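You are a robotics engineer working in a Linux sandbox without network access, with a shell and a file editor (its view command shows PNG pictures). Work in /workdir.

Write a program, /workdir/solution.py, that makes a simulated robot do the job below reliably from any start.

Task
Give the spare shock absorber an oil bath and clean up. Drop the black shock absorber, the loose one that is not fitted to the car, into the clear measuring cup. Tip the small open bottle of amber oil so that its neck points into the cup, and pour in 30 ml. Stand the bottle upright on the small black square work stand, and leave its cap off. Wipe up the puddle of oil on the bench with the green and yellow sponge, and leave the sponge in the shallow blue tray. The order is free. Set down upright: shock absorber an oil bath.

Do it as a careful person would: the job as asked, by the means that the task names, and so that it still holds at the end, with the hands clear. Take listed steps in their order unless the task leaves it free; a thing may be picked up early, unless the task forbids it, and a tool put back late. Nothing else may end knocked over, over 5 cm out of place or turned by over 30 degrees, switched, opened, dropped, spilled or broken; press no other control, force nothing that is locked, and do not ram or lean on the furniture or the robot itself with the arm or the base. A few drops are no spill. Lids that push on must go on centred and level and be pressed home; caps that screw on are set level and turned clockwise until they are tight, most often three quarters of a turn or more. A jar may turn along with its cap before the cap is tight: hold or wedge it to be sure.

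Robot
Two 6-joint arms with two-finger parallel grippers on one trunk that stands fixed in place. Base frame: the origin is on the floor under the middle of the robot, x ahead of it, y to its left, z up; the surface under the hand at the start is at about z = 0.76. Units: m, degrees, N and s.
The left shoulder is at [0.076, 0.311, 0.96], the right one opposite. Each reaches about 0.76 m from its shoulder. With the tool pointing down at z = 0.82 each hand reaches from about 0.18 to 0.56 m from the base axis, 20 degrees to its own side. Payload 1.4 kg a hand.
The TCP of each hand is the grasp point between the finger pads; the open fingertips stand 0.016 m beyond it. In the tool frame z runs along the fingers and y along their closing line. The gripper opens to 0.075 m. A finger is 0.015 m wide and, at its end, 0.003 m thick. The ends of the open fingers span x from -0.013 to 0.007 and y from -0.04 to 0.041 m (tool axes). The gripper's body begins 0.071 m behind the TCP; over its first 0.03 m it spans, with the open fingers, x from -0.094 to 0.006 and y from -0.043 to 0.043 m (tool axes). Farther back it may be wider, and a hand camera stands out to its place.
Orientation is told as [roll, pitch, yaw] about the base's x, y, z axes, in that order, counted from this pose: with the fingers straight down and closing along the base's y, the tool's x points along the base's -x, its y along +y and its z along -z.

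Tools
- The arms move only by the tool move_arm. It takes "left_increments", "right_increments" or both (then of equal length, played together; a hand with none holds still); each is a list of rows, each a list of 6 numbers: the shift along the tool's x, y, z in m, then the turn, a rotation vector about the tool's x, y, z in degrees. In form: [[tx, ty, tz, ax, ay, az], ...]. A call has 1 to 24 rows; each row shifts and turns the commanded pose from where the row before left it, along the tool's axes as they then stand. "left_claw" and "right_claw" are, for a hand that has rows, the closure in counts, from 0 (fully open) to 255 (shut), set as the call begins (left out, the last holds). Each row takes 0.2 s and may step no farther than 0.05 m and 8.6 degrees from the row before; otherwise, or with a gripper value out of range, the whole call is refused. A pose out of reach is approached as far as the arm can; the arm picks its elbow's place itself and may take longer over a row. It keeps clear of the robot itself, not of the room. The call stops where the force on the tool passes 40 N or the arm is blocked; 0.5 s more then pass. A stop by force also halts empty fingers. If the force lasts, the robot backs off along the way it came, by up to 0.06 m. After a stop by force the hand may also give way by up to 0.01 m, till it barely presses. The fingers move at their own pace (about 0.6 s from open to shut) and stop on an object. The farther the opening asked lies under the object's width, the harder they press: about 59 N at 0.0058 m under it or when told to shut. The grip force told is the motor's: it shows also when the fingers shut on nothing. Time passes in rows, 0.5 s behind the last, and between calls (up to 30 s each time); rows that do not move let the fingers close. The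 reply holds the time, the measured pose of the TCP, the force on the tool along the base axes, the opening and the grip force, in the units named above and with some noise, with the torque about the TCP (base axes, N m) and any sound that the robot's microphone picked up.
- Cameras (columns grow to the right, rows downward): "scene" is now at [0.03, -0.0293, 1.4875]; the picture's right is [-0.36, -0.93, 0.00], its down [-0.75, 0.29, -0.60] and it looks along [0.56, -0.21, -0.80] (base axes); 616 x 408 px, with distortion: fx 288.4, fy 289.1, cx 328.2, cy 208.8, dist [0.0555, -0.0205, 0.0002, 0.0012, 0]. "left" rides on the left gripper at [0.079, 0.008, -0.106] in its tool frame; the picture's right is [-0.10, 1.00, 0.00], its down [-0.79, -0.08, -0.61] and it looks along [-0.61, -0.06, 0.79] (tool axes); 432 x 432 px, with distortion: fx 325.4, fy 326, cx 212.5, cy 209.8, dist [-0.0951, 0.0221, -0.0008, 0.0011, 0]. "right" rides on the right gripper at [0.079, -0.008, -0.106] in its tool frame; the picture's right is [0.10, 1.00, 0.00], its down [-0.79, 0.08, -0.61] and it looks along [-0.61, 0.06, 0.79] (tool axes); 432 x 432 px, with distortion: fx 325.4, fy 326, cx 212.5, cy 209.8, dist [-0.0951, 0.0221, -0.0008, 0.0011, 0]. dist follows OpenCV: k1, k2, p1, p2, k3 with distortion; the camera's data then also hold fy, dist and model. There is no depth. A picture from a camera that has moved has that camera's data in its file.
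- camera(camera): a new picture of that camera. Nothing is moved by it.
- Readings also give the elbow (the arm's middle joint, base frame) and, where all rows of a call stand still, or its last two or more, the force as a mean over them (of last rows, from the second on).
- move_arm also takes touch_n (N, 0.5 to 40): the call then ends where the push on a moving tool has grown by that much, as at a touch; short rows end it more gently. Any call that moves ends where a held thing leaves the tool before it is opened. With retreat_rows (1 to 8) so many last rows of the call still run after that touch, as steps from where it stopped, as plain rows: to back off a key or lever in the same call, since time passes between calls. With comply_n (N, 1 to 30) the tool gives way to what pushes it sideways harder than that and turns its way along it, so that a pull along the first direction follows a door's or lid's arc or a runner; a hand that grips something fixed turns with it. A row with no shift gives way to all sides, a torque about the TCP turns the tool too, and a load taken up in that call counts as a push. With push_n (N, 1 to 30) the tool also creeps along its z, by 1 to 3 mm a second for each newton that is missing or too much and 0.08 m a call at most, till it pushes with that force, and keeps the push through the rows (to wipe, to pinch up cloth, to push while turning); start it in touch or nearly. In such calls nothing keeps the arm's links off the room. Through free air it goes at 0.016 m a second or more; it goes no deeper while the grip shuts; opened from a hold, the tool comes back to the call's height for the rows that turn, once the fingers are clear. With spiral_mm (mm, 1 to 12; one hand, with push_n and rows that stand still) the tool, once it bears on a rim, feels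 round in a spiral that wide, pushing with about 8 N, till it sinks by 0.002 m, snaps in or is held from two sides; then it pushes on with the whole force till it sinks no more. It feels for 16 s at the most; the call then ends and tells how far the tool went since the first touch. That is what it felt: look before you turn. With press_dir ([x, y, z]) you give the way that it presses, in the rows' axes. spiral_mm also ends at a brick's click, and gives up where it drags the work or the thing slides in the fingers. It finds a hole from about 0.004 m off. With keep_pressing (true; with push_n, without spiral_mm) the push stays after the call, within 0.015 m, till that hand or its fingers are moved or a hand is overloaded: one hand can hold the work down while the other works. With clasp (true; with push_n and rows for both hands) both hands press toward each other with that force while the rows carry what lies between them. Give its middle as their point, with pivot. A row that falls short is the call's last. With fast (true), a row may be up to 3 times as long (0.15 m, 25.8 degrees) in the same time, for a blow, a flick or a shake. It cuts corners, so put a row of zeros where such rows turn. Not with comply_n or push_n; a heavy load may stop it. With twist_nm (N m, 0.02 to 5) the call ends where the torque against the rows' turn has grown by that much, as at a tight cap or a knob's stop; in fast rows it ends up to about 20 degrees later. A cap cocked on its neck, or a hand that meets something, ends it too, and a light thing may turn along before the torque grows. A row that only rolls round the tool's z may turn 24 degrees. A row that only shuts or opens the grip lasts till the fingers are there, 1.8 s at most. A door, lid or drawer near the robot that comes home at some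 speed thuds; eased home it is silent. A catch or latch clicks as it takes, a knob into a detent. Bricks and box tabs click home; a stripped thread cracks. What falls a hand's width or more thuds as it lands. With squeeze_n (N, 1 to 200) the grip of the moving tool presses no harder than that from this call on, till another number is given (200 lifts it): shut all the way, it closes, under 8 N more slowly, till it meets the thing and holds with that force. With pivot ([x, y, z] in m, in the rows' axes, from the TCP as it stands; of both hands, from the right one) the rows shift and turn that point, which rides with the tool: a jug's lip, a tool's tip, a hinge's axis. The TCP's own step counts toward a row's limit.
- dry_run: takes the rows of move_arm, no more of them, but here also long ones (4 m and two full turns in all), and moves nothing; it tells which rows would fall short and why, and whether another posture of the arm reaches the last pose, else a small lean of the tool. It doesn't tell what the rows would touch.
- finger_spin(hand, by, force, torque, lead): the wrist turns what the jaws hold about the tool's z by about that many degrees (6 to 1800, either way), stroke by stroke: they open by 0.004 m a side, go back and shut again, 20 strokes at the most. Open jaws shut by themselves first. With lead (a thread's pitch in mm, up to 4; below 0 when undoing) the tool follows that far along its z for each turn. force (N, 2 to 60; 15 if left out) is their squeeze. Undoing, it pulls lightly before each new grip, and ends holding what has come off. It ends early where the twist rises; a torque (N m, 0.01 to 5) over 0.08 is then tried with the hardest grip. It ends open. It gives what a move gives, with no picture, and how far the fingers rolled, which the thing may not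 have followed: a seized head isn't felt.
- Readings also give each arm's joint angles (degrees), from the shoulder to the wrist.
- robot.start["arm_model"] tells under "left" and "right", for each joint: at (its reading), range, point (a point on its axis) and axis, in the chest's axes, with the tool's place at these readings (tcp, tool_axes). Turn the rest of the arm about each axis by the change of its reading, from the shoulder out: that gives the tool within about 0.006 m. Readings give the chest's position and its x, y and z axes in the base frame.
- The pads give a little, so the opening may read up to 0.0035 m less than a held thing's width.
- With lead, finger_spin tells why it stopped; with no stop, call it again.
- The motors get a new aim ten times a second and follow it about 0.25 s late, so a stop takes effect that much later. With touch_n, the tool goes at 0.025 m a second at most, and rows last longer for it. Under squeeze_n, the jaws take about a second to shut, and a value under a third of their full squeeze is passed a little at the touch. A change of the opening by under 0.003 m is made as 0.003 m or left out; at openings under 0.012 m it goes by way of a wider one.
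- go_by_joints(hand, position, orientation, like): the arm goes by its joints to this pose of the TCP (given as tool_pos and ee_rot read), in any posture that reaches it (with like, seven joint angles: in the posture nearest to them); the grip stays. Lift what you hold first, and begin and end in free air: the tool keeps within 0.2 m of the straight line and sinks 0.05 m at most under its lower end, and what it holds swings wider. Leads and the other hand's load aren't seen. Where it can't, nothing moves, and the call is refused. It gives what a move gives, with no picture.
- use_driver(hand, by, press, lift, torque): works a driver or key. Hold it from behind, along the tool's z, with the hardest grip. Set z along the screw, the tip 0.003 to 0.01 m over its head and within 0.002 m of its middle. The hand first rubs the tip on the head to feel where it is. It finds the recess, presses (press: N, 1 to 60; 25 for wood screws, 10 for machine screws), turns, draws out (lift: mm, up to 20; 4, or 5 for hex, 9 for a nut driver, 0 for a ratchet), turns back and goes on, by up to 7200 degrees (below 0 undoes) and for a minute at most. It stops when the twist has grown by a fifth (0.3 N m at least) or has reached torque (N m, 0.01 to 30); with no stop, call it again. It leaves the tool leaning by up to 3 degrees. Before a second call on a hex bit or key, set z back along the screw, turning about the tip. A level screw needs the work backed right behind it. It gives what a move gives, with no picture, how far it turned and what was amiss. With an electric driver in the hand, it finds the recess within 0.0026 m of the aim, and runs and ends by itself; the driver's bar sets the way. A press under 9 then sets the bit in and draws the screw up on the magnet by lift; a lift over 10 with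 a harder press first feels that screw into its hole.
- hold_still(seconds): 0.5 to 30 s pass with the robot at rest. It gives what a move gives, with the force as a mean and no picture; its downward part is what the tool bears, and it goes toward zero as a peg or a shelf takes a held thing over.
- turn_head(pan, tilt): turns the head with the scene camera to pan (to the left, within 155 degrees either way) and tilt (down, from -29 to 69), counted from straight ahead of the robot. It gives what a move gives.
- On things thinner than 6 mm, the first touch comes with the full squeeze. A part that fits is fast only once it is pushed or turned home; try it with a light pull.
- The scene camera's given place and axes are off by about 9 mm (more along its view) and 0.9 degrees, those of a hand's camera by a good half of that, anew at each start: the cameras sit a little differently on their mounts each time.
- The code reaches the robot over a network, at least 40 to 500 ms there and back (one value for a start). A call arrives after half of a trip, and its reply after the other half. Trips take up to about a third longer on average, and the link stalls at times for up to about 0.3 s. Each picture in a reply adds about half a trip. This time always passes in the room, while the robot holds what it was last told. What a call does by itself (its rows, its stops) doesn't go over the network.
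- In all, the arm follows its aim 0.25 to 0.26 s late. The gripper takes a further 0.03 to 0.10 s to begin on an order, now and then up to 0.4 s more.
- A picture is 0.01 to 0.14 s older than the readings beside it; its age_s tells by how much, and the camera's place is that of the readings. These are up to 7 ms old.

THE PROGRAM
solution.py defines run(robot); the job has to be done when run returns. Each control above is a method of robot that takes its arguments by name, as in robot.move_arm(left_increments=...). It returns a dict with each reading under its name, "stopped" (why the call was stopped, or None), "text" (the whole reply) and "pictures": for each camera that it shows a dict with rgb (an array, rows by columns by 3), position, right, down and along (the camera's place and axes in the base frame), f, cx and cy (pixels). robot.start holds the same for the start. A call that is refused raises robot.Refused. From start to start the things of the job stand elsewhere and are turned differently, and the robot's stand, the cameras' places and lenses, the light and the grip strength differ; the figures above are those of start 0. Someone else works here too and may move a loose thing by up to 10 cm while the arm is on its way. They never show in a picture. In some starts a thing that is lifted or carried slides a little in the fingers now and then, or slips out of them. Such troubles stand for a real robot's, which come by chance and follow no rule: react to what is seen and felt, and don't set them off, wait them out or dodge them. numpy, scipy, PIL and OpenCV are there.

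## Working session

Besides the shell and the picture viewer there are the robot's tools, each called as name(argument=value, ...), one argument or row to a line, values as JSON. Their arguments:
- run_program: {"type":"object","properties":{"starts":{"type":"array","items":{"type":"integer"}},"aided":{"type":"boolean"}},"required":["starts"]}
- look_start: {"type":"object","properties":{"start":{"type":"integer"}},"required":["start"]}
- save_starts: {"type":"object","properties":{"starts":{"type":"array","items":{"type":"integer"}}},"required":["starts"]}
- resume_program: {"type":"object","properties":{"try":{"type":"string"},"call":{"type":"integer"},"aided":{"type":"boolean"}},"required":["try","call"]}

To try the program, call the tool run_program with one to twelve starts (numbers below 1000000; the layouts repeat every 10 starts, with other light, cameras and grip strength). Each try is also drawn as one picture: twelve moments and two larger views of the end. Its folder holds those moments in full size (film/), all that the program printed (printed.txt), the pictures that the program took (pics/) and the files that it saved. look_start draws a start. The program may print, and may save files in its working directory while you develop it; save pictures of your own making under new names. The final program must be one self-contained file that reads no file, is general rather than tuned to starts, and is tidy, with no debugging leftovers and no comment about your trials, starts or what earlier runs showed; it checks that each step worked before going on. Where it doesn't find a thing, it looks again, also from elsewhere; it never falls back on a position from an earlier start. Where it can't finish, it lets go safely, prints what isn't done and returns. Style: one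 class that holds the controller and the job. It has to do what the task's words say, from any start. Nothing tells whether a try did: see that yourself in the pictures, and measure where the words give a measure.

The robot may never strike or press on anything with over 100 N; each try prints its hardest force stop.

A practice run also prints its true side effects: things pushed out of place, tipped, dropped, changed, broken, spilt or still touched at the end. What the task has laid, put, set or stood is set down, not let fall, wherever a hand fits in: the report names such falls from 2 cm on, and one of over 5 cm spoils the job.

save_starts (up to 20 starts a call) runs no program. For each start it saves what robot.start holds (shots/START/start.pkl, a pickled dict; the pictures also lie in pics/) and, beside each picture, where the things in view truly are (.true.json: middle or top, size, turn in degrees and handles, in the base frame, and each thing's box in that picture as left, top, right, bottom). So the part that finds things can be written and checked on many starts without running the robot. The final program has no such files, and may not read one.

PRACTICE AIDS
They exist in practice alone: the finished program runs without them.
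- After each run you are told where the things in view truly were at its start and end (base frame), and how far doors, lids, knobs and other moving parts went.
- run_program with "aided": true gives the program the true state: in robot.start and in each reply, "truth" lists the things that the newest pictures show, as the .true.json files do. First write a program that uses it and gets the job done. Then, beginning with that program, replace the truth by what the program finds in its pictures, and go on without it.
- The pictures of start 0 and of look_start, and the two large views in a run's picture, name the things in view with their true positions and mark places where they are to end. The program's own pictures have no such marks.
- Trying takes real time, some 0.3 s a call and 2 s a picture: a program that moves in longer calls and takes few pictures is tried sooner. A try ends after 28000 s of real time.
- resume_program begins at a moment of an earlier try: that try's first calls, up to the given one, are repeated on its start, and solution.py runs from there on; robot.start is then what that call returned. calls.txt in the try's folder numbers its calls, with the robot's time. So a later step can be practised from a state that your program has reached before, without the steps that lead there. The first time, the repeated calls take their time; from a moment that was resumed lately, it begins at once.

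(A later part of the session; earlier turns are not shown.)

View /workdir/tmp/a.png

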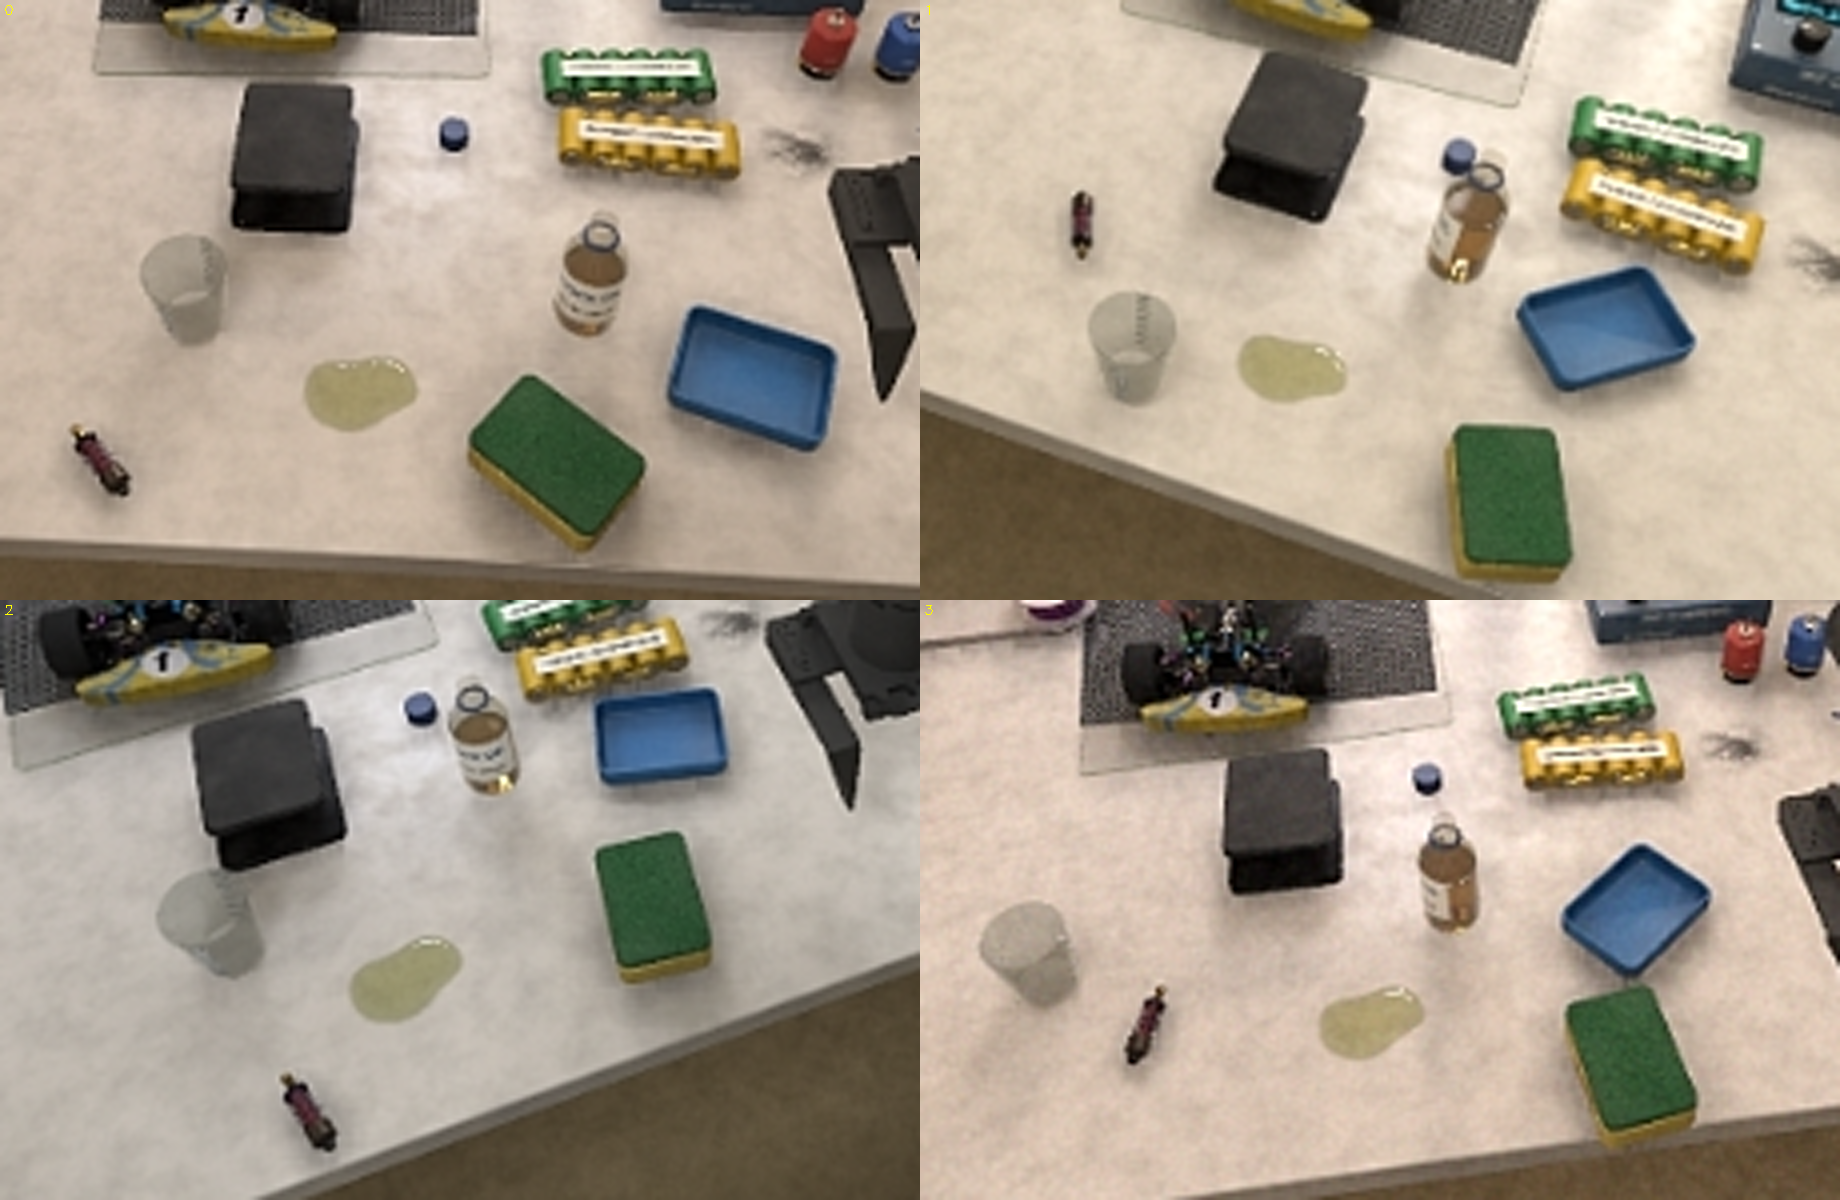

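View /workdir/tmp/b.png

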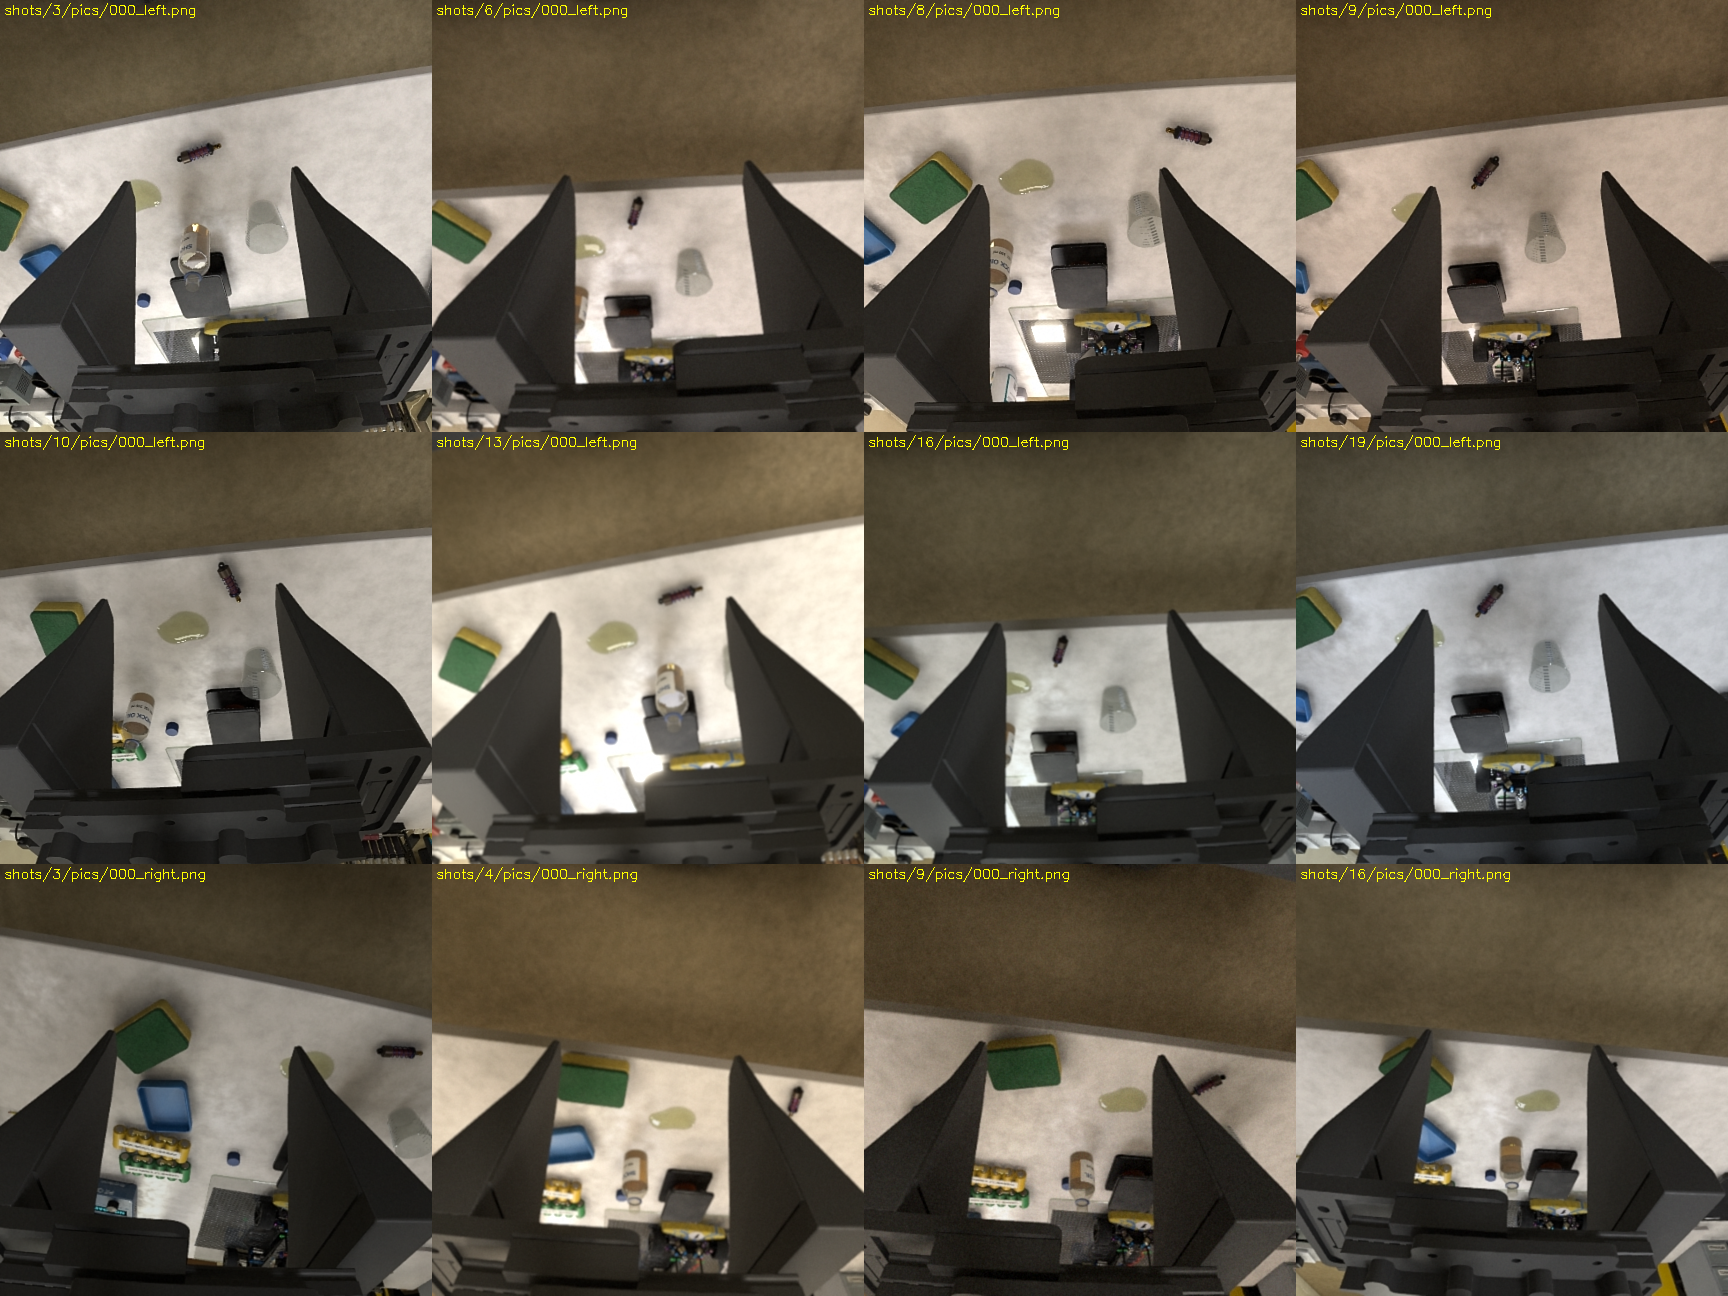

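```bash
cd /workdir; cat > solution.py <<'E'
import numpy as np, time, os
def show(tag, r, side='right'):
    print(tag, 't', r['t'], r[side+'_tool_pos'], r[side+'_ee_rot'], r[side+'_contact_force'], r[side+'_joint angles'], r[side+'_opening'], r['stopped'], list(r.get('pictures',{}).keys()))
def run(robot):
    print(os.getcwd(), [a for a in dir(robot) if not a.startswith('_')])
    show('start', robot.start)
    print(robot.start.get('truth'))
    r=robot.move_arm(right_increments=[[0,0,0,0,0,0]]); show('zero', r); print(r['text']); print(r.keys())
    for i in range(3):
        r=robot.move_arm(right_increments=[[0,0,0,0,0,0]]); show('zero', r)
    for i in range(3):
        r=robot.move_arm(right_increments=[[0,0,-0.02,0,0,0]]); show('up', r)
    for i in range(4):
        r=robot.move_arm(right_increments=[[0,0,0.002,0,0,0]]); show('dn', r)
    for i in range(4):
        r=robot.move_arm(right_increments=[[0,0.002,0,0,0,0]]); show('y', r)
    r=robot.hold_still(seconds=1); show('hold', r); print(r['text'])
    r=robot.camera(camera='right'); print(r.keys()); print(r['text'])
    r=robot.turn_head(pan=0,tilt=55); print(r.keys(), r.get('pictures',{}).keys()); print(r['text'])
    r=robot.dry_run(right_increments=[[-0.6,0,0,0,0,0]]); print(r)
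    r=robot.go_by_joints(hand='right',position=[0.35,-0.35,1.0],orientation=[0,-40,20]); show('gbj', r); print(r['text'])
    r=robot.move_arm(right_increments=[[0,0,0,0,0,0]]); show('zero', r)
E
```

```text
(no output)
```

run_program(
  starts=[0],
  aided=true,
)

```text
start 0: the program ran to its end; ended at 19 s after 21 calls; force stops 0; side effects: sponge was laid on the spill, not wiped over it; picture: runs/002_start0/film.png
truly, at the start (base frame, m): shock absorber middle [0.368, 0.114, 0.768], turned 28.0 degrees; measuring cup middle [0.504, 0.145, 0.79], turned 62.0 degrees; shock oil bottle middle [0.584, -0.058, 0.814], turned -125.0 degrees; car work stand top [0.62, 0.1, 0.81], turned 180.0 degrees; sponge middle [0.422, -0.133, 0.776]; parts tray middle [0.564, -0.188, 0.77], turned 76.0 degrees; battery pack middle [0.655, -0.17, 0.771], turned -94.0 degrees; electric motor middle [0.755, -0.32, 0.787], turned -90.0 degrees; battery pack middle [0.725, -0.16, 0.771], turned -87.0 degrees; electric motor middle [0.755, -0.38, 0.787], turned -90.0 degrees; oil bottle cap middle [0.66, -0.02, 0.768], turned -90.0 degrees; charger mode dial middle [0.831, -0.235, 0.81], turned to 0.0 degrees (shut 0.0, open 120.0); soldering iron middle [0.75, -0.538, 0.794], turned -90.0 degrees
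truly, at the end (base frame, m): shock absorber middle [0.368, 0.114, 0.768], turned 28.0 degrees; measuring cup middle [0.504, 0.145, 0.79], turned 62.0 degrees; shock oil bottle middle [0.584, -0.058, 0.814], turned -125.0 degrees; car work stand top [0.62, 0.1, 0.81], turned 180.0 degrees; sponge middle [0.422, -0.133, 0.776]; parts tray middle [0.564, -0.188, 0.77], turned 76.0 degrees; motor wire middle [0.651, -0.412, 0.762], turned -80.0 degrees; solder reel middle [0.665, -0.506, 0.772], turned -90.0 degrees; motor wire middle [0.686, -0.412, 0.762], turned -90.0 degrees; battery pack middle [0.655, -0.17, 0.771], turned -94.0 degrees
truly, parts that move: charger mode dial turns from 0 (shut) to 120 (open) degrees: 0 at the start, 0 to 0 on the way, 0 at the end
58, 0.057, 0.06], 'yaw': 62.0, 'tilt': 0, 'foot_top_z': [0.76, 0.82]}, {'name': 'shock oil bottle', 'centre': [0.584, -0.058, 0.814], 'size': [0.044, 0.044, 0.108], 'yaw': -125.0, 'tilt': 0, 'foot_top_z': [0.76, 0.868]}, {'name': 'car work stand', 'top': [0.62, 0.1, 0.81], 'size': [0.1, 0.08], 'yaw': 180.0}, {'name': 'sponge', 'centre': [0.422, -0.133, 0.776], 'corners': [[0.47, -0.108, 0.763], [0.381, -0.098, 0.763], [0.374, -0.158, 0.777], [0.463, -0.168, 0.789]], 'top_z': 0.792}, {'name': 'parts tray', 'centre': [0.564, -0.188, 0.77], 'size': [0.1, 0.075, 0.02], 'yaw': 76.0, 'tilt': 0, 'foot_top_z': [0.76, 0.78]}, {'name': 'battery pack', 'centre': [0.655, -0.17, 0.771], 'size': [0.137, 0.046, 0.023], 'yaw': -94.0, 'tilt': 0, 'foot_top_z': [0.76, 0.783]}, {'name': 'solder reel', 'centre': [0.665, -0.506, 0.772], 'size': [0.08, 0.048, 0.024], 'yaw': -90.0, 'tilt': 0, 'foot_top_z': [0.76, 0.784]}, {'name': 'electric motor', 'centre': [0.755, -0.32, 0.787], 'size': [0.036, 0.036, 0.054], 'yaw': -90.0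, 'tilt': 0, 'foot_top_z': [0.76, 0.814]}, {'name': 'battery pack', 'centre': [0.725, -0.16, 0.771], 'size': [0.137, 0.046, 0.023], 'yaw': -87.0, 'tilt': 0, 'foot_top_z': [0.76, 0.783]}, {'name': 'electric motor', 'centre': [0.755, -0.38, 0.787], 'size': [0.036, 0.036, 0.054], 'yaw': -90.0, 'tilt': 0, 'foot_top_z': [0.76, 0.814]}, {'name': 'oil bottle cap', 'centre': [0.66, -0.02, 0.768], 'size': [0.024, 0.024, 0.016], 'yaw': -90.0, 'tilt': 0, 'foot_top_z': [0.76, 0.776]}], 'pictures': {}}
gbj t 18.1 [0.3521, -0.3519, 1.0014] [-0.3, -39.7, 19.9] [1.3, 0.4, 2.7] [-18.6, -16.8, 0.0, 119.1, 44.6, 66.8, -31.4] 0.075 None []
t: 18.1
left_tool_pos: [0.2537, 0.4693, 1.03]
left_ee_rot: [0.9, 0.0, 0.2]
left_contact_force: [0.3, 0.6, 0.1]
left_ft_torque: [0.04, -0.01, 0.02]
left_opening: 0.075
left_grip_force: 0.1
left_joint angles: [-35.0, 4.8, 0.0, 88.2, 86.5, 90.7, -34.8]
left_elbow: [0.094, 0.3241, 1.223]
right_tool_pos: [0.3521, -0.3519, 1.0014]
right_ee_rot: [-0.3, -39.7, 19.9]
right_contact_force: [1.3, 0.4, 2.7]
right_ft_torque: [-0.05, 0.08, -0.09]
right_opening: 0.075
right_grip_force: 0.1
right_joint angles: [-18.6, -16.8, 0.0, 119.1, 44.6, 66.8, -31.4]
right_elbow: [0.0063, -0.2819, 1.2129]
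chest position: [-0.0001, 0.0, 0.9602]
chest axes: [[1.0, -0.0001, 0.0], [0.0001, 1.0, 0.0], [0.0, 0.0, 1.0]]
head pan, tilt: [-0.1, 55.1]
zero t 19.0 [0.3521, -0.3517, 1.0014] [-0.3, -39.7, 19.9] [1.7, 1.0, 1.7] [-18.6, -16.8, 0.0, 119.1, 44.6, 66.8, -31.4] 0.075 None []
```

```bash
cd /workdir; ls -R runs/002_start0; cut -c1-260 runs/002_start0/printed.txt | grep -v '^left_\|^chest'; cat runs/002_start0/calls.txt | head -30
```

```text
runs/002_start0:
calls.txt
film
film.png
pics
printed.txt
solution.py

runs/002_start0/film:
00_0s.png
01_0s.png
02_5s.png
03_5s.png
04_5s.png
05_11s.png
06_11s.png
07_17s.png
08_17s.png
09_17s.png
10_19s.png
11_19s.png

runs/002_start0/pics:
000_left.json
000_left.png
000_right.json
000_right.png
000_scene.json
000_scene.png
019_right.json
019_right.png
/workdir/runs/002_start0 ['Refused', 'start']
start t 0.0 [0.3962, -0.3006, 0.8844] [-0.4, 0.2, 0.4] [0.0, 0.7, -0.6] [0.1, 26.8, 0.0, 93.3, 60.1, 90.4, -0.3] 0.075 None ['scene', 'right', 'left']
[{'name': 'shock absorber', 'centre': [0.368, 0.114, 0.768], 'size': [0.061, 0.022, 0.016], 'yaw': 28.0, 'tilt': 0, 'foot_top_z': [0.76, 0.776]}, {'name': 'measuring cup', 'centre': [0.504, 0.145, 0.79], 'size': [0.058, 0.057, 0.06], 'yaw': 62.0, 'tilt': 0, 'f
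zero t 0.8 [0.3962, -0.3005, 0.8844] [-0.4, 0.2, 0.4] [-0.7, 0.0, -0.3] [0.1, 26.8, 0.0, 93.3, 60.1, 90.4, -0.3] 0.075 None []
t: 0.8
right_tool_pos: [0.3962, -0.3005, 0.8844]
right_ee_rot: [-0.4, 0.2, 0.4]
right_contact_force: [-0.7, 0.0, -0.3]
right_mean force: [0.33, 0.39, 0.45]
right_ft_torque: [-0.04, -0.03, 0.02]
right_opening: 0.075
right_grip_force: 0.1
right_joint angles: [0.1, 26.8, 0.0, 93.3, 60.1, 90.4, -0.3]
right_elbow: [0.199, -0.2999, 1.1961]
right joints allow a turn about the tool's z of: [120.0, -120.0]
head pan, tilt: [-21.1, 53.3]
dict_keys(['stopped', 'text', 't', 'left_tool_pos', 'left_ee_rot', 'left_contact_force', 'left_mean force', 'left_ft_torque', 'left_opening', 'left_grip_force', 'left_joint angles', 'left_elbow', 'right_tool_pos', 'right_ee_rot', 'right_contact_force', 'right_
zero t 1.7 [0.3962, -0.3005, 0.8844] [-0.4, 0.2, 0.4] [0.0, 1.1, -0.3] [0.1, 26.8, 0.0, 93.3, 60.1, 90.4, -0.3] 0.075 None []
zero t 2.6 [0.3962, -0.3005, 0.8844] [-0.4, 0.2, 0.4] [1.1, 0.6, 0.3] [0.1, 26.8, 0.0, 93.3, 60.1, 90.4, -0.3] 0.075 None []
zero t 3.5 [0.3962, -0.3005, 0.8844] [-0.4, 0.2, 0.4] [-0.9, -0.6, 0.9] [0.1, 26.8, 0.0, 93.3, 60.1, 90.4, -0.3] 0.075 None []
up t 4.4 [0.3936, -0.3012, 0.8982] [-0.4, 1.3, 0.3] [0.3, 0.3, -2.3] [0.0, 26.5, 0.0, 90.8, 64.0, 90.4, -0.3] 0.075 None []
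up t 5.2 [0.3951, -0.301, 0.9192] [-0.4, 1.0, 0.4] [-1.2, 0.6, -3.4] [0.1, 25.6, 0.0, 87.2, 68.2, 90.4, -0.3] 0.075 None []
up t 6.1 [0.3964, -0.3007, 0.9379] [-0.4, 1.1, 0.4] [2.8, -0.4, -3.0] [0.1, 25.5, 0.0, 83.0, 72.6, 90.4, -0.3] 0.075 None []
dn t 7.0 [0.3968, -0.3003, 0.9384] [-0.4, 0.9, 0.5] [1.0, 0.1, -1.0] [0.2, 25.4, 0.0, 83.0, 72.5, 90.4, -0.3] 0.075 None []
dn t 7.9 [0.3969, -0.3004, 0.9371] [-0.4, 0.8, 0.4] [3.7, 0.5, 2.4] [0.2, 25.4, 0.0, 83.3, 72.2, 90.4, -0.3] 0.075 None []
dn t 8.8 [0.3969, -0.3006, 0.9366] [-0.4, 0.8, 0.4] [3.9, -0.4, 1.1] [0.2, 25.4, 0.0, 83.5, 71.9, 90.4, -0.3] 0.075 None []
dn t 9.7 [0.3969, -0.3006, 0.9342] [-0.4, 0.8, 0.4] [4.2, 0.1, 1.3] [0.1, 25.4, 0.0, 84.0, 71.4, 90.4, -0.3] 0.075 None []
y t 10.6 [0.3966, -0.2994, 0.9342] [-0.4, 0.8, 0.5] [3.7, 0.3, 0.3] [0.3, 25.4, 0.0, 84.0, 71.4, 90.4, -0.2] 0.075 None []
y t 11.4 [0.3968, -0.2976, 0.9344] [-0.4, 0.8, 0.5] [3.8, -0.3, 0.2] [0.6, 25.4, 0.0, 84.0, 71.4, 90.4, 0.1] 0.075 None []
y t 12.3 [0.3967, -0.2956, 0.9344] [-0.4, 0.8, 0.6] [2.9, -0.1, 1.2] [0.9, 25.4, 0.0, 84.0, 71.4, 90.4, 0.3] 0.075 None []
y t 13.2 [0.3965, -0.2936, 0.9344] [-0.4, 0.8, 0.5] [-0.5, -0.9, -0.5] [1.2, 25.4, 0.0, 84.0, 71.4, 90.4, 0.7] 0.075 None []
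hold t 14.9 [0.3965, -0.2936, 0.9345] [-0.4, 0.8, 0.5] [2.1, 0.0, 0.9] [1.2, 25.4, 0.0, 84.0, 71.4, 90.4, 0.7] 0.075 None []
t: 14.9
right_tool_pos: [0.3965, -0.2936, 0.9345]
right_ee_rot: [-0.4, 0.8, 0.5]
right_contact_force: [2.1, 0.0, 0.9]
right_mean force: [2.24, -0.59, 0.08]
right_ft_torque: [0.01, 0.01, 0.04]
right_opening: 0.075
right_grip_force: 0.2
right_joint angles: [1.2, 25.4, 0.0, 84.0, 71.4, 90.4, 0.7]
right_elbow: [0.193, -0.297, 1.1989]
head pan, tilt: [-21.1, 53.3]
dict_keys(['stopped', 'text', 'taken', 'truth', 'pictures'])
taken
dict_keys(['stopped', 'text', 't', 'left_tool_pos', 'left_ee_rot', 'left_contact_force', 'left_ft_torque', 'left_opening', 'left_grip_force', 'left_joint angles', 'left_elbow', 'right_tool_pos', 'right_ee_rot', 'right_contact_force', 'right_ft_torque', 'right_
t: 16.6
right_tool_pos: [0.3965, -0.2936, 0.9345]
right_ee_rot: [-0.4, 0.8, 0.6]
right_contact_force: [2.1, -0.7, -0.5]
right_ft_torque: [-0.01, 0.01, 0.06]
right_opening: 0.075
right_grip_force: 0.0
right_joint angles: [1.2, 25.4, 0.0, 84.0, 71.4, 90.4, 0.7]
right_elbow: [0.193, -0.297, 1.1989]
head pan, tilt: [-0.1, 55.1]
{'stopped': None, 'text': 'right hand would fall short: row 1 (row 1: joint 4 at its end (1 is at the shoulder); short by 0.508 m and 0.0 degrees; no clear posture reaches the last pose from here)', 'right hand would fall short': 'row 1 (row 1: joint 4 at its 
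gbj t 18.1 [0.3521, -0.3519, 1.0014] [-0.3, -39.7, 19.9] [1.3, 0.4, 2.7] [-18.6, -16.8, 0.0, 119.1, 44.6, 66.8, -31.4] 0.075 None []
t: 18.1
right_tool_pos: [0.3521, -0.3519, 1.0014]
right_ee_rot: [-0.3, -39.7, 19.9]
right_contact_force: [1.3, 0.4, 2.7]
right_ft_torque: [-0.05, 0.08, -0.09]
right_opening: 0.075
right_grip_force: 0.1
right_joint angles: [-18.6, -16.8, 0.0, 119.1, 44.6, 66.8, -31.4]
right_elbow: [0.0063, -0.2819, 1.2129]
head pan, tilt: [-0.1, 55.1]
zero t 19.0 [0.3521, -0.3517, 1.0014] [-0.3, -39.7, 19.9] [1.7, 1.0, 1.7] [-18.6, -16.8, 0.0, 119.1, 44.6, 66.8, -31.4] 0.075 None []
1 0.8 s move_arm
2 1.7 s move_arm
3 2.6 s move_arm
4 3.5 s move_arm
5 4.4 s move_arm
6 5.2 s move_arm
7 6.1 s move_arm
8 7.0 s move_arm
9 7.9 s move_arm
10 8.8 s move_arm
11 9.7 s move_arm
12 10.6 s move_arm
13 11.4 s move_arm
14 12.3 s move_arm
15 13.2 s move_arm
16 14.9 s hold_still
17 15.1 s camera
18 16.6 s turn_head
19 16.8 s dry_run
20 18.1 s go_by_joints
21 19.0 s move_arm
```

```bash
cd /workdir; cat > tmp/e1.py <<'E'
import json,pickle,numpy as np,cv2
from scipy.optimize import least_squares
from scipy.spatial.transform import Rotation as Ro
np.set_printoptions(precision=1,suppress=True,linewidth=200)
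def proj(P,pic,R=None,t=None):
    if R is None: R=np.array([pic['right'],pic['down'],pic['along']]).T; t=pic['position']
    c=(np.atleast_2d(P)-t)@R
    K=np.array([[pic['f'],0,pic['cx']],[0,pic['fy'],pic['cy']],[0,0,1]])
    return cv2.projectPoints(c,np.zeros(3),np.zeros(3),K,np.array(pic['dist'],float))[0][:,0]
def corners(t):
    s=np.array(t['size']);y=np.radians(t['yaw'])
    R=Ro.from_euler('z',y).as_matrix()
    g=np.array([[a,b,c] for a in(-.5,.5) for b in(-.5,.5) for c in(-.5,.5)])*s
    return g@R.T+t['centre']
for s in range(20):
    d=pickle.load(open(f'shots/{s}/start.pkl','rb'))
    for c in ['scene','left','right']:
        pic=d['pictures'][c]
        T=[t for t in json.load(open(f'shots/{s}/pics/000_{c}.true.json'))['things'] if 'box' in t and 'centre' in t and len(t.get('size',[]))==3]
        out=[]
        for t in T:
            p=proj(corners(t),pic); b=np.r_[p.min(0),p.max(0)]
            out.append(np.array(t['box'])-b)
        if out and s<10: print(s,c,[ (t['name'][:6],o) for t,o in zip(T,out)][:4])
E
python3 tmp/e1.py
```

```text
0 scene [('shock ', array([ 4.9,  9.5, -4.1,  5.1])), ('measur', array([ 3.4,  7.5, -5.4,  3.8])), ('shock ', array([ 5.5, 11.2, -0.9,  4.4])), ('parts ', array([0.6, 6.2, 0.4, 4.4]))]
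0 left [('shock ', array([ 47.3,  11.9,  -0.9, -19.6])), ('measur', array([  9.5,  -8.2,   2.6, -20.6])), ('batter', array([ 78.7, -12.5,  11.3, -26.1])), ('oil bo', array([ 14.8, -19.6,   8.8, -20. ]))]
0 right [('shock ', array([ -0.3,  -6.8, -47.8, -27.1])), ('parts ', array([  1.4,  -6.5, -78.2, -22.4])), ('batter', array([ -1.6, -12.7, -70.4, -21.8])), ('batter', array([ -1.9, -14.7, -55.9, -18.6]))]
1 scene [('shock ', array([-1.6, -5.9, -6.5, -8.7])), ('measur', array([  0.1,  -4.6,  -8. , -12.4])), ('shock ', array([ -1.6,   2.4, -10.7,  -8.2])), ('parts ', array([-2.4, -3.9, -6.6, -7.1]))]
1 left [('measur', array([  2.8,   5.6, -10.3,   4.5]))]
1 right [('shock ', array([  14.8,   -7.8,  -92.4, -106.6])), ('parts ', array([ 70.5,  -8.4,   1.2, -43.4])), ('motor ', array([ 5.3, -0.5,  1.2, -3.4])), ('batter', array([  5.1,  -6. , -82.4, -12.3]))]
2 scene [('shock ', array([ 6.6, -2.1,  3.6, -4.7])), ('measur', array([ 7.7, -2.1,  2. , -5.6])), ('shock ', array([ 5.1,  0.6,  3.7, -4.8])), ('parts ', array([ 5.6, -2. ,  3.6, -5.4]))]
2 left [('shock ', array([ 13.6,  -6.9,  -1.5, -22.7])), ('batter', array([ 64.4,  -2.5,   2.6, -14.7]))]
2 right [('shock ', array([ 18.7,  22.4, -87.2, -51.2])), ('parts ', array([11.6, 17.2,  9. , -9.7])), ('motor ', array([28.7,  3.3,  4.4,  1.2])), ('batter', array([  5.9,  10.2, -52.7,   9. ]))]
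3 scene [('shock ', array([ 3.8,  5.7,  2.9, -0.7])), ('measur', array([ 4.8,  7.1,  0.8, -4.9])), ('shock ', array([ 6.4,  9.2,  0.2, -0.5])), ('car wo', array([3.5, 4. , 1.3, 2. ]))]
3 left [('shock ', array([12.2, 16.1,  4. , -0.1])), ('measur', array([18.8, 10.5,  8.7, -2.9])), ('shock ', array([22.5,  9.8, 10.9, -4.1])), ('parts ', array([26.2, 16.5, -6.8, -5.3]))]
3 right [('shock ', array([19.3, 21.4, 15.2,  7.7])), ('measur', array([15.9, 21.6,  5.8, 18.4])), ('parts ', array([ 7.7, -5.9,  2.3, -9.8])), ('car wo', array([  0.9,  12. , -56.6,   3.5]))]
4 scene [('shock ', array([3.6, 3.5, 2.5, 1.7])), ('measur', array([4.6, 3.3, 1.8, 0.1])), ('shock ', array([ 5.6,  7.8, -2.5,  0.4])), ('parts ', array([  4.4,   3.3, -15.3, -12.8]))]
4 left [('shock ', array([19.9, 29. ,  2.7, 20.1])), ('shock ', array([ 70. ,  33.7,  12.5, -14.9]))]
4 right [('shock ', array([-3.5, 16.9, -6.6,  7.8])), ('shock ', array([ -4.3,   8.8, -14.7,  -1.3])), ('parts ', array([14.3,  4.7, -9.9,  0.9]))]
5 scene [('shock ', array([ 3.4, -2. , -4.6, -6.9])), ('measur', array([10.7, -1.4, -4.9, -8.7])), ('shock ', array([-0.2,  0.7, -1.9, -4.1])), ('parts ', array([-1.9, -3.4, -2.9, -4.9]))]
5 left [('shock ', array([15. , 18.8,  3.7,  8.2])), ('measur', array([20.6, 22.6,  2.6,  9.7])), ('parts ', array([10.7, 13.5,  6.3, 10.9])), ('batter', array([  9.8,  12.3, -54.9,  -1.9]))]
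5 right [('parts ', array([  4.5,  48.6, -84.1,  10.6])), ('batter', array([  2.1,  20.5, -72.8,  17.2]))]
6 scene [('shock ', array([ 7.1, -3.2,  1.9, -6.8])), ('measur', array([ 12.8,  -2.6,  -1. , -24.7])), ('shock ', array([ 8. ,  0.4,  1. , -6.8])), ('parts ', array([ 5.2, -2.5,  1.9, -5. ]))]
6 left [('shock ', array([-4.3, -0.6, -4.5, -6.6])), ('measur', array([  0.9,   5. , -13.7,  -4.8])), ('shock ', array([ 14. ,  -0.6, -12.3, -18.7]))]
6 right [('shock ', array([ 41.6,  61.7, -23.5, -18.8])), ('parts ', array([  7.8,  -4.5, -16.2, -13.9])), ('batter', array([  5.9, -12.5,   0.1, -15.5]))]
7 scene [('shock ', array([ 2.2,  1.5, -6.6, -4.1])), ('measur', array([ 2.9,  1.8, -7.7, -7.2])), ('shock ', array([ 0.4,  5. , -6. , -2.7])), ('parts ', array([-1. ,  0.4, -1.4, -2.2]))]
7 left [('shock ', array([ 8.2, 11.6, -0.8,  1.6])), ('measur', array([ 4.1, 14.7, -3.2,  3.3])), ('oil bo', array([10.2,  5.2,  1.3,  5.9]))]
7 right [('shock ', array([  6.2,  22.3, -49.4, -18.7])), ('parts ', array([ 1.3, 13.4, -6.8, -3.1])), ('batter', array([ -7.9,  11.7, -66.6,   9.6])), ('batter', array([-10.2,  11.8, -53.1,  12.9]))]
8 scene [('shock ', array([ 2.2, -3.1, -3.8, -9.2])), ('measur', array([ 4.5, -1.3, -5. , -9.8])), ('shock ', array([-0.3,  0.2, -5.9, -9.4])), ('parts ', array([-1.7, -5.3, -6.8, -8.7]))]
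8 left [('shock ', array([ 4. ,  3.1, -5.1, -2.1])), ('measur', array([  7.8,   8.7, -12.5,  -3.7])), ('shock ', array([ 20. ,   2.8, -10. , -11.3])), ('parts ', array([25.1, -2.7, -9. , -6. ]))]
8 right [('parts ', array([15.9, -3.8, 12. , -8.3])), ('motor ', array([23.5,  4.8, 20.7,  3.3])), ('batter', array([ 22.2,  13.7, -95.9, -16.4])), ('electr', array([ 35.4,   2.3,  22.3, -37.4]))]
9 scene [('shock ', array([ 5.1,  1. ,  1. , -6.2])), ('measur', array([ 7.3,  1.1, -0.9, -4.8])), ('shock ', array([ 4.6,  4.8,  0.4, -2.3])), ('parts ', array([18.1,  8.6, -0.5, -1.6]))]
9 left [('shock ', array([11.1,  7.9,  3.5, -6.8])), ('measur', array([12.4,  6.2,  2.2, -3.4])), ('parts ', array([48.9, 11.8, 10.1,  1.1]))]
9 right [('shock ', array([ -2.3,  16.7, -12.5,   0.9])), ('measur', array([ 12.9,  15.7, -18.5, -10.2])), ('shock ', array([ -9. ,   7. , -16. ,  -1.2]))]
```

```bash
cd /workdir; mkdir -p dev; cat > dev/base.py <<'E'
import numpy as np, cv2, pickle, time
from scipy.spatial.transform import Rotation as Ro
from scipy.optimize import least_squares
np.set_printoptions(precision=4,suppress=True,linewidth=200)
DOWN=np.diag([-1.,1.,-1.])
def rot(axis,deg):
    a=np.asarray(axis,float); return Ro.from_rotvec(a/np.linalg.norm(a)*np.radians(deg)).as_matrix()
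X,Y,Z=np.eye(3)
def rpy2R(r): return Ro.from_euler('xyz',r,degrees=True).as_matrix()@DOWN
def R2rpy(R): return Ro.from_matrix(R@DOWN).as_euler('xyz',degrees=True)
def rv(R): return np.degrees(Ro.from_matrix(R).as_rotvec())
def hand(yaw,lean=0,side=0): return rot(Z,yaw)@rot(X,side)@rot(Y,-lean)@DOWN
IDX=[0,1,3,4,5,6]
class Kin:
    def __init__(s,start,side):
        m=start['arm_model'][side]; c=np.array(start['chest position']); A=np.array(start['chest axes']).T
        s.at=np.array(m['at'])[IDX]; s.rng=np.array(m['range'])[IDX]
        s.pt=np.array(m['point'])[IDX]@A.T+c; s.ax=np.array(m['axis'])[IDX]@A.T
        s.ax/=np.linalg.norm(s.ax,axis=1)[:,None]
        s.p0=A@np.array(m['tcp'])+c; s.R0=Ro.from_matrix(A@np.array(m['tool_axes']).T).as_matrix()
        s.sg=np.sign(s.ax[0,2])
        s.l1=np.linalg.norm(s.pt[2]-s.pt[1]); s.l2=np.linalg.norm(s.pt[3]-s.pt[2])
        s.r0=np.linalg.norm((s.pt[1]-s.pt[0])[:2])
        d=s.pt[3]-s.pt[2]; u=np.cross(s.ax[1],Z)
        s.bend=s.at[1]+s.at[2]-np.degrees(np.arctan2(d@u,d[2]))
        W=s.pt[5]+s.ax[5]*((s.pt[4]-s.pt[5])@s.ax[5])
        s.l3=np.linalg.norm(W-s.pt[3]); s.w=s.R0.T@(W-s.p0)
    def fk(s,q,full=False):
        R=np.eye(3); t=np.zeros(3); pts=[];axs=[]
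        for i in range(6):
            pts.append(R@s.pt[i]+t); axs.append(R@s.ax[i])
            r=rot(s.ax[i],q[i]-s.at[i]); t=R@(s.pt[i]-r@s.pt[i])+t; R=R@r
        if full: return R@s.R0,R@s.p0+t,np.array(pts),np.array(axs)
        return R@s.R0,R@s.p0+t
    def ik(s,R,p):
        W=p+R@s.w; d=W-s.pt[0]; a=np.arctan2(d[1],d[0])
        L=rot(Z,-np.degrees(a))@R; z=L[:,2]
        pitch=np.arctan2(z[0],z[2])%(2*np.pi); yaw=np.arcsin(np.clip(z[1],-1,1))
        x0=np.array([np.cos(pitch),0,-np.sin(pitch)])
        roll=np.arctan2(np.cross(x0,L[:,0])@z,x0@L[:,0])
        r=np.hypot(d[0],d[1])-s.r0-s.l3*np.sin(pitch); h=W[2]-s.pt[1][2]-s.l3*np.cos(pitch)
        D=np.hypot(r,h); c=(D*D-s.l1**2-s.l2**2)/(2*s.l1*s.l2)
        if abs(c)>1: return None
        e=np.arccos(c); sh=np.arctan2(r,h)-np.arctan2(s.l2*np.sin(e),s.l1+s.l2*np.cos(e))
        q2,q3=np.degrees(sh),np.degrees(e)+s.bend
        return np.array([s.sg*np.degrees(a),q2,q3,np.degrees(pitch)-q2-q3,90-s.sg*np.degrees(yaw),s.sg*np.degrees(roll)])
    def margin(s,q):
        if q is None: return -99
        lo=s.rng[:,0].copy(); lo[2]=s.bend+10
        return min((q-lo).min(),(s.rng[:,1]-q).min())
class Base:
    def __init__(s,robot):
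        s.robot=robot; s.r=robot.start; s.kin={k:Kin(robot.start,k) for k in('left','right')}
        s.cmd={k:s.pose(k) for k in s.kin}; s.log=[]; s.truth={}
        s.note(robot.start)
    def note(s,r):
        for t in r.get('truth',[]) or []: s.truth[t['name']]=t
        if 't' in r: s.r=r
        return r
    def pose(s,k): return rpy2R(s.r[k+'_ee_rot']),np.array(s.r[k+'_tool_pos'])
    def q(s,k): return np.array(s.r[k+'_joint angles'])[IDX]
    def play(s,k,poses,claw=None,**kw):
        R,p=s.cmd[k]; rows=[]; ps=[]
        for R1,p1 in poses:
            rows.append([*map(float,R.T@(p1-p)),*map(float,rv(R.T@R1))]); R,p=R1,p1; ps.append((R,p))
        for i in range(0,len(rows),24):
            a={k+'_increments':rows[i:i+24],**kw}
            if claw is not None: a[k+'_claw']=int(claw)
            r=s.note(s.robot.move_arm(**a))
            if r['stopped']:
                print('stopped',r['stopped']); s.cmd[k]=s.pose(k); return r
            s.cmd[k]=ps[min(i+24,len(rows))-1]
        return r
    def line(s,k,R1,p1,step=0.03,turn=7,frm=None):
        R,p=frm or s.cmd[k]; w=rv(R.T@R1); p1=np.array(p1,float)
        n=max(1,int(np.ceil(max(np.linalg.norm(p1-p)/step,np.linalg.norm(w)/turn))))
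        return [(R@Ro.from_rotvec(np.radians(w*i/n)).as_matrix(),p+(p1-p)*i/n) for i in range(1,n+1)]
    def go(s,k,R1,p1,step=0.03,turn=7,claw=None,**kw): return s.play(k,s.line(k,R1,p1,step,turn),claw,**kw)
    def goj(s,k,R1,p1,step=0.04,turn=8):
        K=s.kin[k]; q0=K.ik(*s.cmd[k]); q1=K.ik(R1,np.array(p1,float))
        n=1
        while True:
            P=[K.fk(q0+(q1-q0)*i/n) for i in range(1,n)]+[(R1,np.array(p1,float))]
            Q=[s.cmd[k]]+P
            if all(np.linalg.norm(a[1]-b[1])<step and np.linalg.norm(rv(a[0].T@b[0]))<turn for a,b in zip(Q,P)): break
            n+=1
        return s.play(k,P)
    def settle(s,k,R1,p1,n=2):
        for _ in range(n):
            R,p=s.pose(k); Rc,pc=s.cmd[k]
            if np.linalg.norm(p1-p)<0.001: break
            s.go(k,R1@R.T@Rc,pc+p1-p)
    def grip(s,k,claw,**kw): return s.play(k,[s.cmd[k]]*2,claw,**kw)
    def pic(s,c,tag=''):
        r=s.note(s.robot.camera(camera=c)); p=r['pictures'][c]
        s.log.append(dict(tag=tag,cam=c,pic=p,r={a:b for a,b in s.r.items() if a not in('pictures','text','arm_model')},truth=r.get('truth'),cmd=dict(s.cmd)))
        return p
    def rec(s,tag=''):
        s.log.append(dict(tag=tag,cam=None,r={a:b for a,b in s.r.items() if a not in('pictures','text','arm_model')},truth=s.r.get('truth'),cmd=dict(s.cmd)))
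    def save(s):
        pickle.dump(dict(start=s.robot.start,log=s.log),open('log.pkl','wb'))
E
cat > tmp/e2.py <<'E'
exec(open('dev/base.py').read())
for st in [0,3]:
  d=pickle.load(open(f'shots/{st}/start.pkl','rb'))
  for k in['left','right']:
    K=Kin(d,k); print(K.l1,K.l2,K.l3,K.r0,K.bend,K.w,K.sg)
    for i in range(3):
        q=np.array([10,20,80,30,70,40.])+np.random.randn(6)*15
        R,p=K.fk(q); print(q,K.ik(R,p)-q)
    print(R2rpy(K.R0),d[k+'_ee_rot'])
K=Kin(pickle.load(open(f'shots/0/start.pkl','rb')),'right')
print(K.ik(rpy2R([-0.3,-39.7,19.9]),np.array([0.3521, -0.3519, 1.0014])))
E
python3 tmp/e2.py
```

```text
0.2640158517968192 0.2522377648172454 0.07398972804199194 0.020030227157973028 13.771302160405867 [-0.044   0.     -0.1664] -1.0
[-2.0083 13.7422 86.4437 33.602  61.8811 25.051 ] [-0.0062 -0.0055  0.007  -0.0009  0.0004 -0.0026]
[ 6.7194 32.3976 70.7474 49.4841 62.9729 46.0068] [-0.0063 -0.006   0.0075 -0.0009  0.0005 -0.0027]
[40.9915 35.3933 46.1264 24.0482 54.4962 35.6384] [-0.0062 -0.0036  0.0028  0.0024  0.0007 -0.0034]
[ 0.9109 -0.0504  0.2173] [0.9, -0.1, 0.2]
0.26394872608141146 0.2522289832671892 0.07393048343279962 0.020000249998437525 13.767157797601385 [-0.044   0.0001 -0.1664] 1.0
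[-4.1207 24.8213 87.0199 28.8974 71.2714 42.1287] [ 0.0074  0.005  -0.0209  0.0108  0.008   0.0072]
[20.731  25.2237 98.2013 40.5513 67.1547 26.389 ] [ 0.0079  0.0064 -0.0189  0.0058  0.0055  0.0095]
[-6.8098 29.4058 68.4049 52.4486 68.1076 35.5969] [ 0.0071  0.0115 -0.0296  0.0124  0.0069  0.0079]
[-0.4117  0.2478  0.3887] [-0.4, 0.2, 0.4]
0.26398373058660424 0.25234138078031754 0.07401720672785458 0.020012496496439398 13.761795884557415 [-0.044  -0.     -0.1663] -1.0
[-7.055  15.9084 65.4007 33.844  84.3178 29.5309] [ 0.0137 -0.0205  0.0263 -0.0061 -0.0006 -0.0002]
[36.6463 16.0485 65.3326 22.6244 48.68   41.5261] [ 0.0119 -0.0256  0.0319 -0.0064 -0.0021 -0.0026]
[40.6846 35.1749 90.0904 -4.0609 67.2862 64.1857] [ 0.0125 -0.0201  0.0254 -0.0061 -0.0019 -0.0008]
[-0.3839 -0.0175 -0.0916] [-0.4, 0.0, -0.1]
0.26404834799842924 0.25225305239228324 0.07396898633004288 0.020001000375021248 13.754347588571306 [-0.044   0.     -0.1663] 1.0
[20.3054 -6.855  54.817  19.0054 67.2049 44.5144] [-0.0123 -0.0043  0.0076 -0.0126 -0.0114 -0.0026]
[10.1802 18.3927 84.3137 -2.7997 45.043  47.1697] [-0.0082 -0.0002  0.0022 -0.0097 -0.0077 -0.0061]
[-0.4324 47.7014 67.2426  4.3388 80.8522 27.956 ] [-0.009  -0.0055  0.0084 -0.0111 -0.0082 -0.006 ]
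[ 0.0799 -0.4412  0.057 ] [0.1, -0.4, 0.1]
[-18.6782 -16.8044 119.0835  44.5654  66.7823 -31.4708]
```

```bash
cd /workdir; cat > dev/x1.py <<'E'
def run(robot):
    s=Base(robot); k='right'
    s.goj('left',hand(30,0),[0.25,0.5,1.03])
    s.goj(k,hand(0,0),[0.3,-0.42,1.0])
    s.note(robot.turn_head(pan=0,tilt=55)); s.pic('scene')
    t=s.truth['sponge']; c=np.array(t['centre']); C=np.array(t['corners']); d=C[0]-C[1]
    yaw=(np.degrees(np.arctan2(d[1],d[0]))+90)%180-90
    R=hand(yaw,10)
    p=np.r_[c[:2],0.86]; s.goj(k,R,p); s.settle(k,R,p); s.pic(k,'above')
    p=np.r_[c[:2],0.79]; s.go(k,R,p,step=0.015); s.settle(k,R,p); s.pic(k,'at')
    s.grip(k,255,squeeze_n=10); s.grip(k,255); print(s.r[k+'_opening'],s.r[k+'_grip_force']); s.pic(k,'gripped'); s.pic('scene')
    s.go(k,R,np.r_[c[:2],0.95]); s.pic(k,'lifted'); s.rec('ref')
    rng=np.random.default_rng(1); n=0
    while n<70:
        p=np.array([rng.uniform(0.33,0.62),rng.uniform(-0.3,0.2),rng.uniform(0.96,1.0)])
        R=hand(rng.uniform(-30,60),rng.uniform(0,65),rng.uniform(-20,20))@rot(Z,rng.uniform(-90,90))
        if s.kin[k].margin(s.kin[k].ik(R,p))<8: continue
        n+=1
        s.goj(k,R,p); s.rec('pose')
        print(n,s.q(k),s.pose(k)[1],s.truth['sponge']['centre'],s.r[k+'_opening'])
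    s.pic(k,'end')
    s.save()
E
cat dev/base.py dev/x1.py > solution.py
```

```text
(no output)
```

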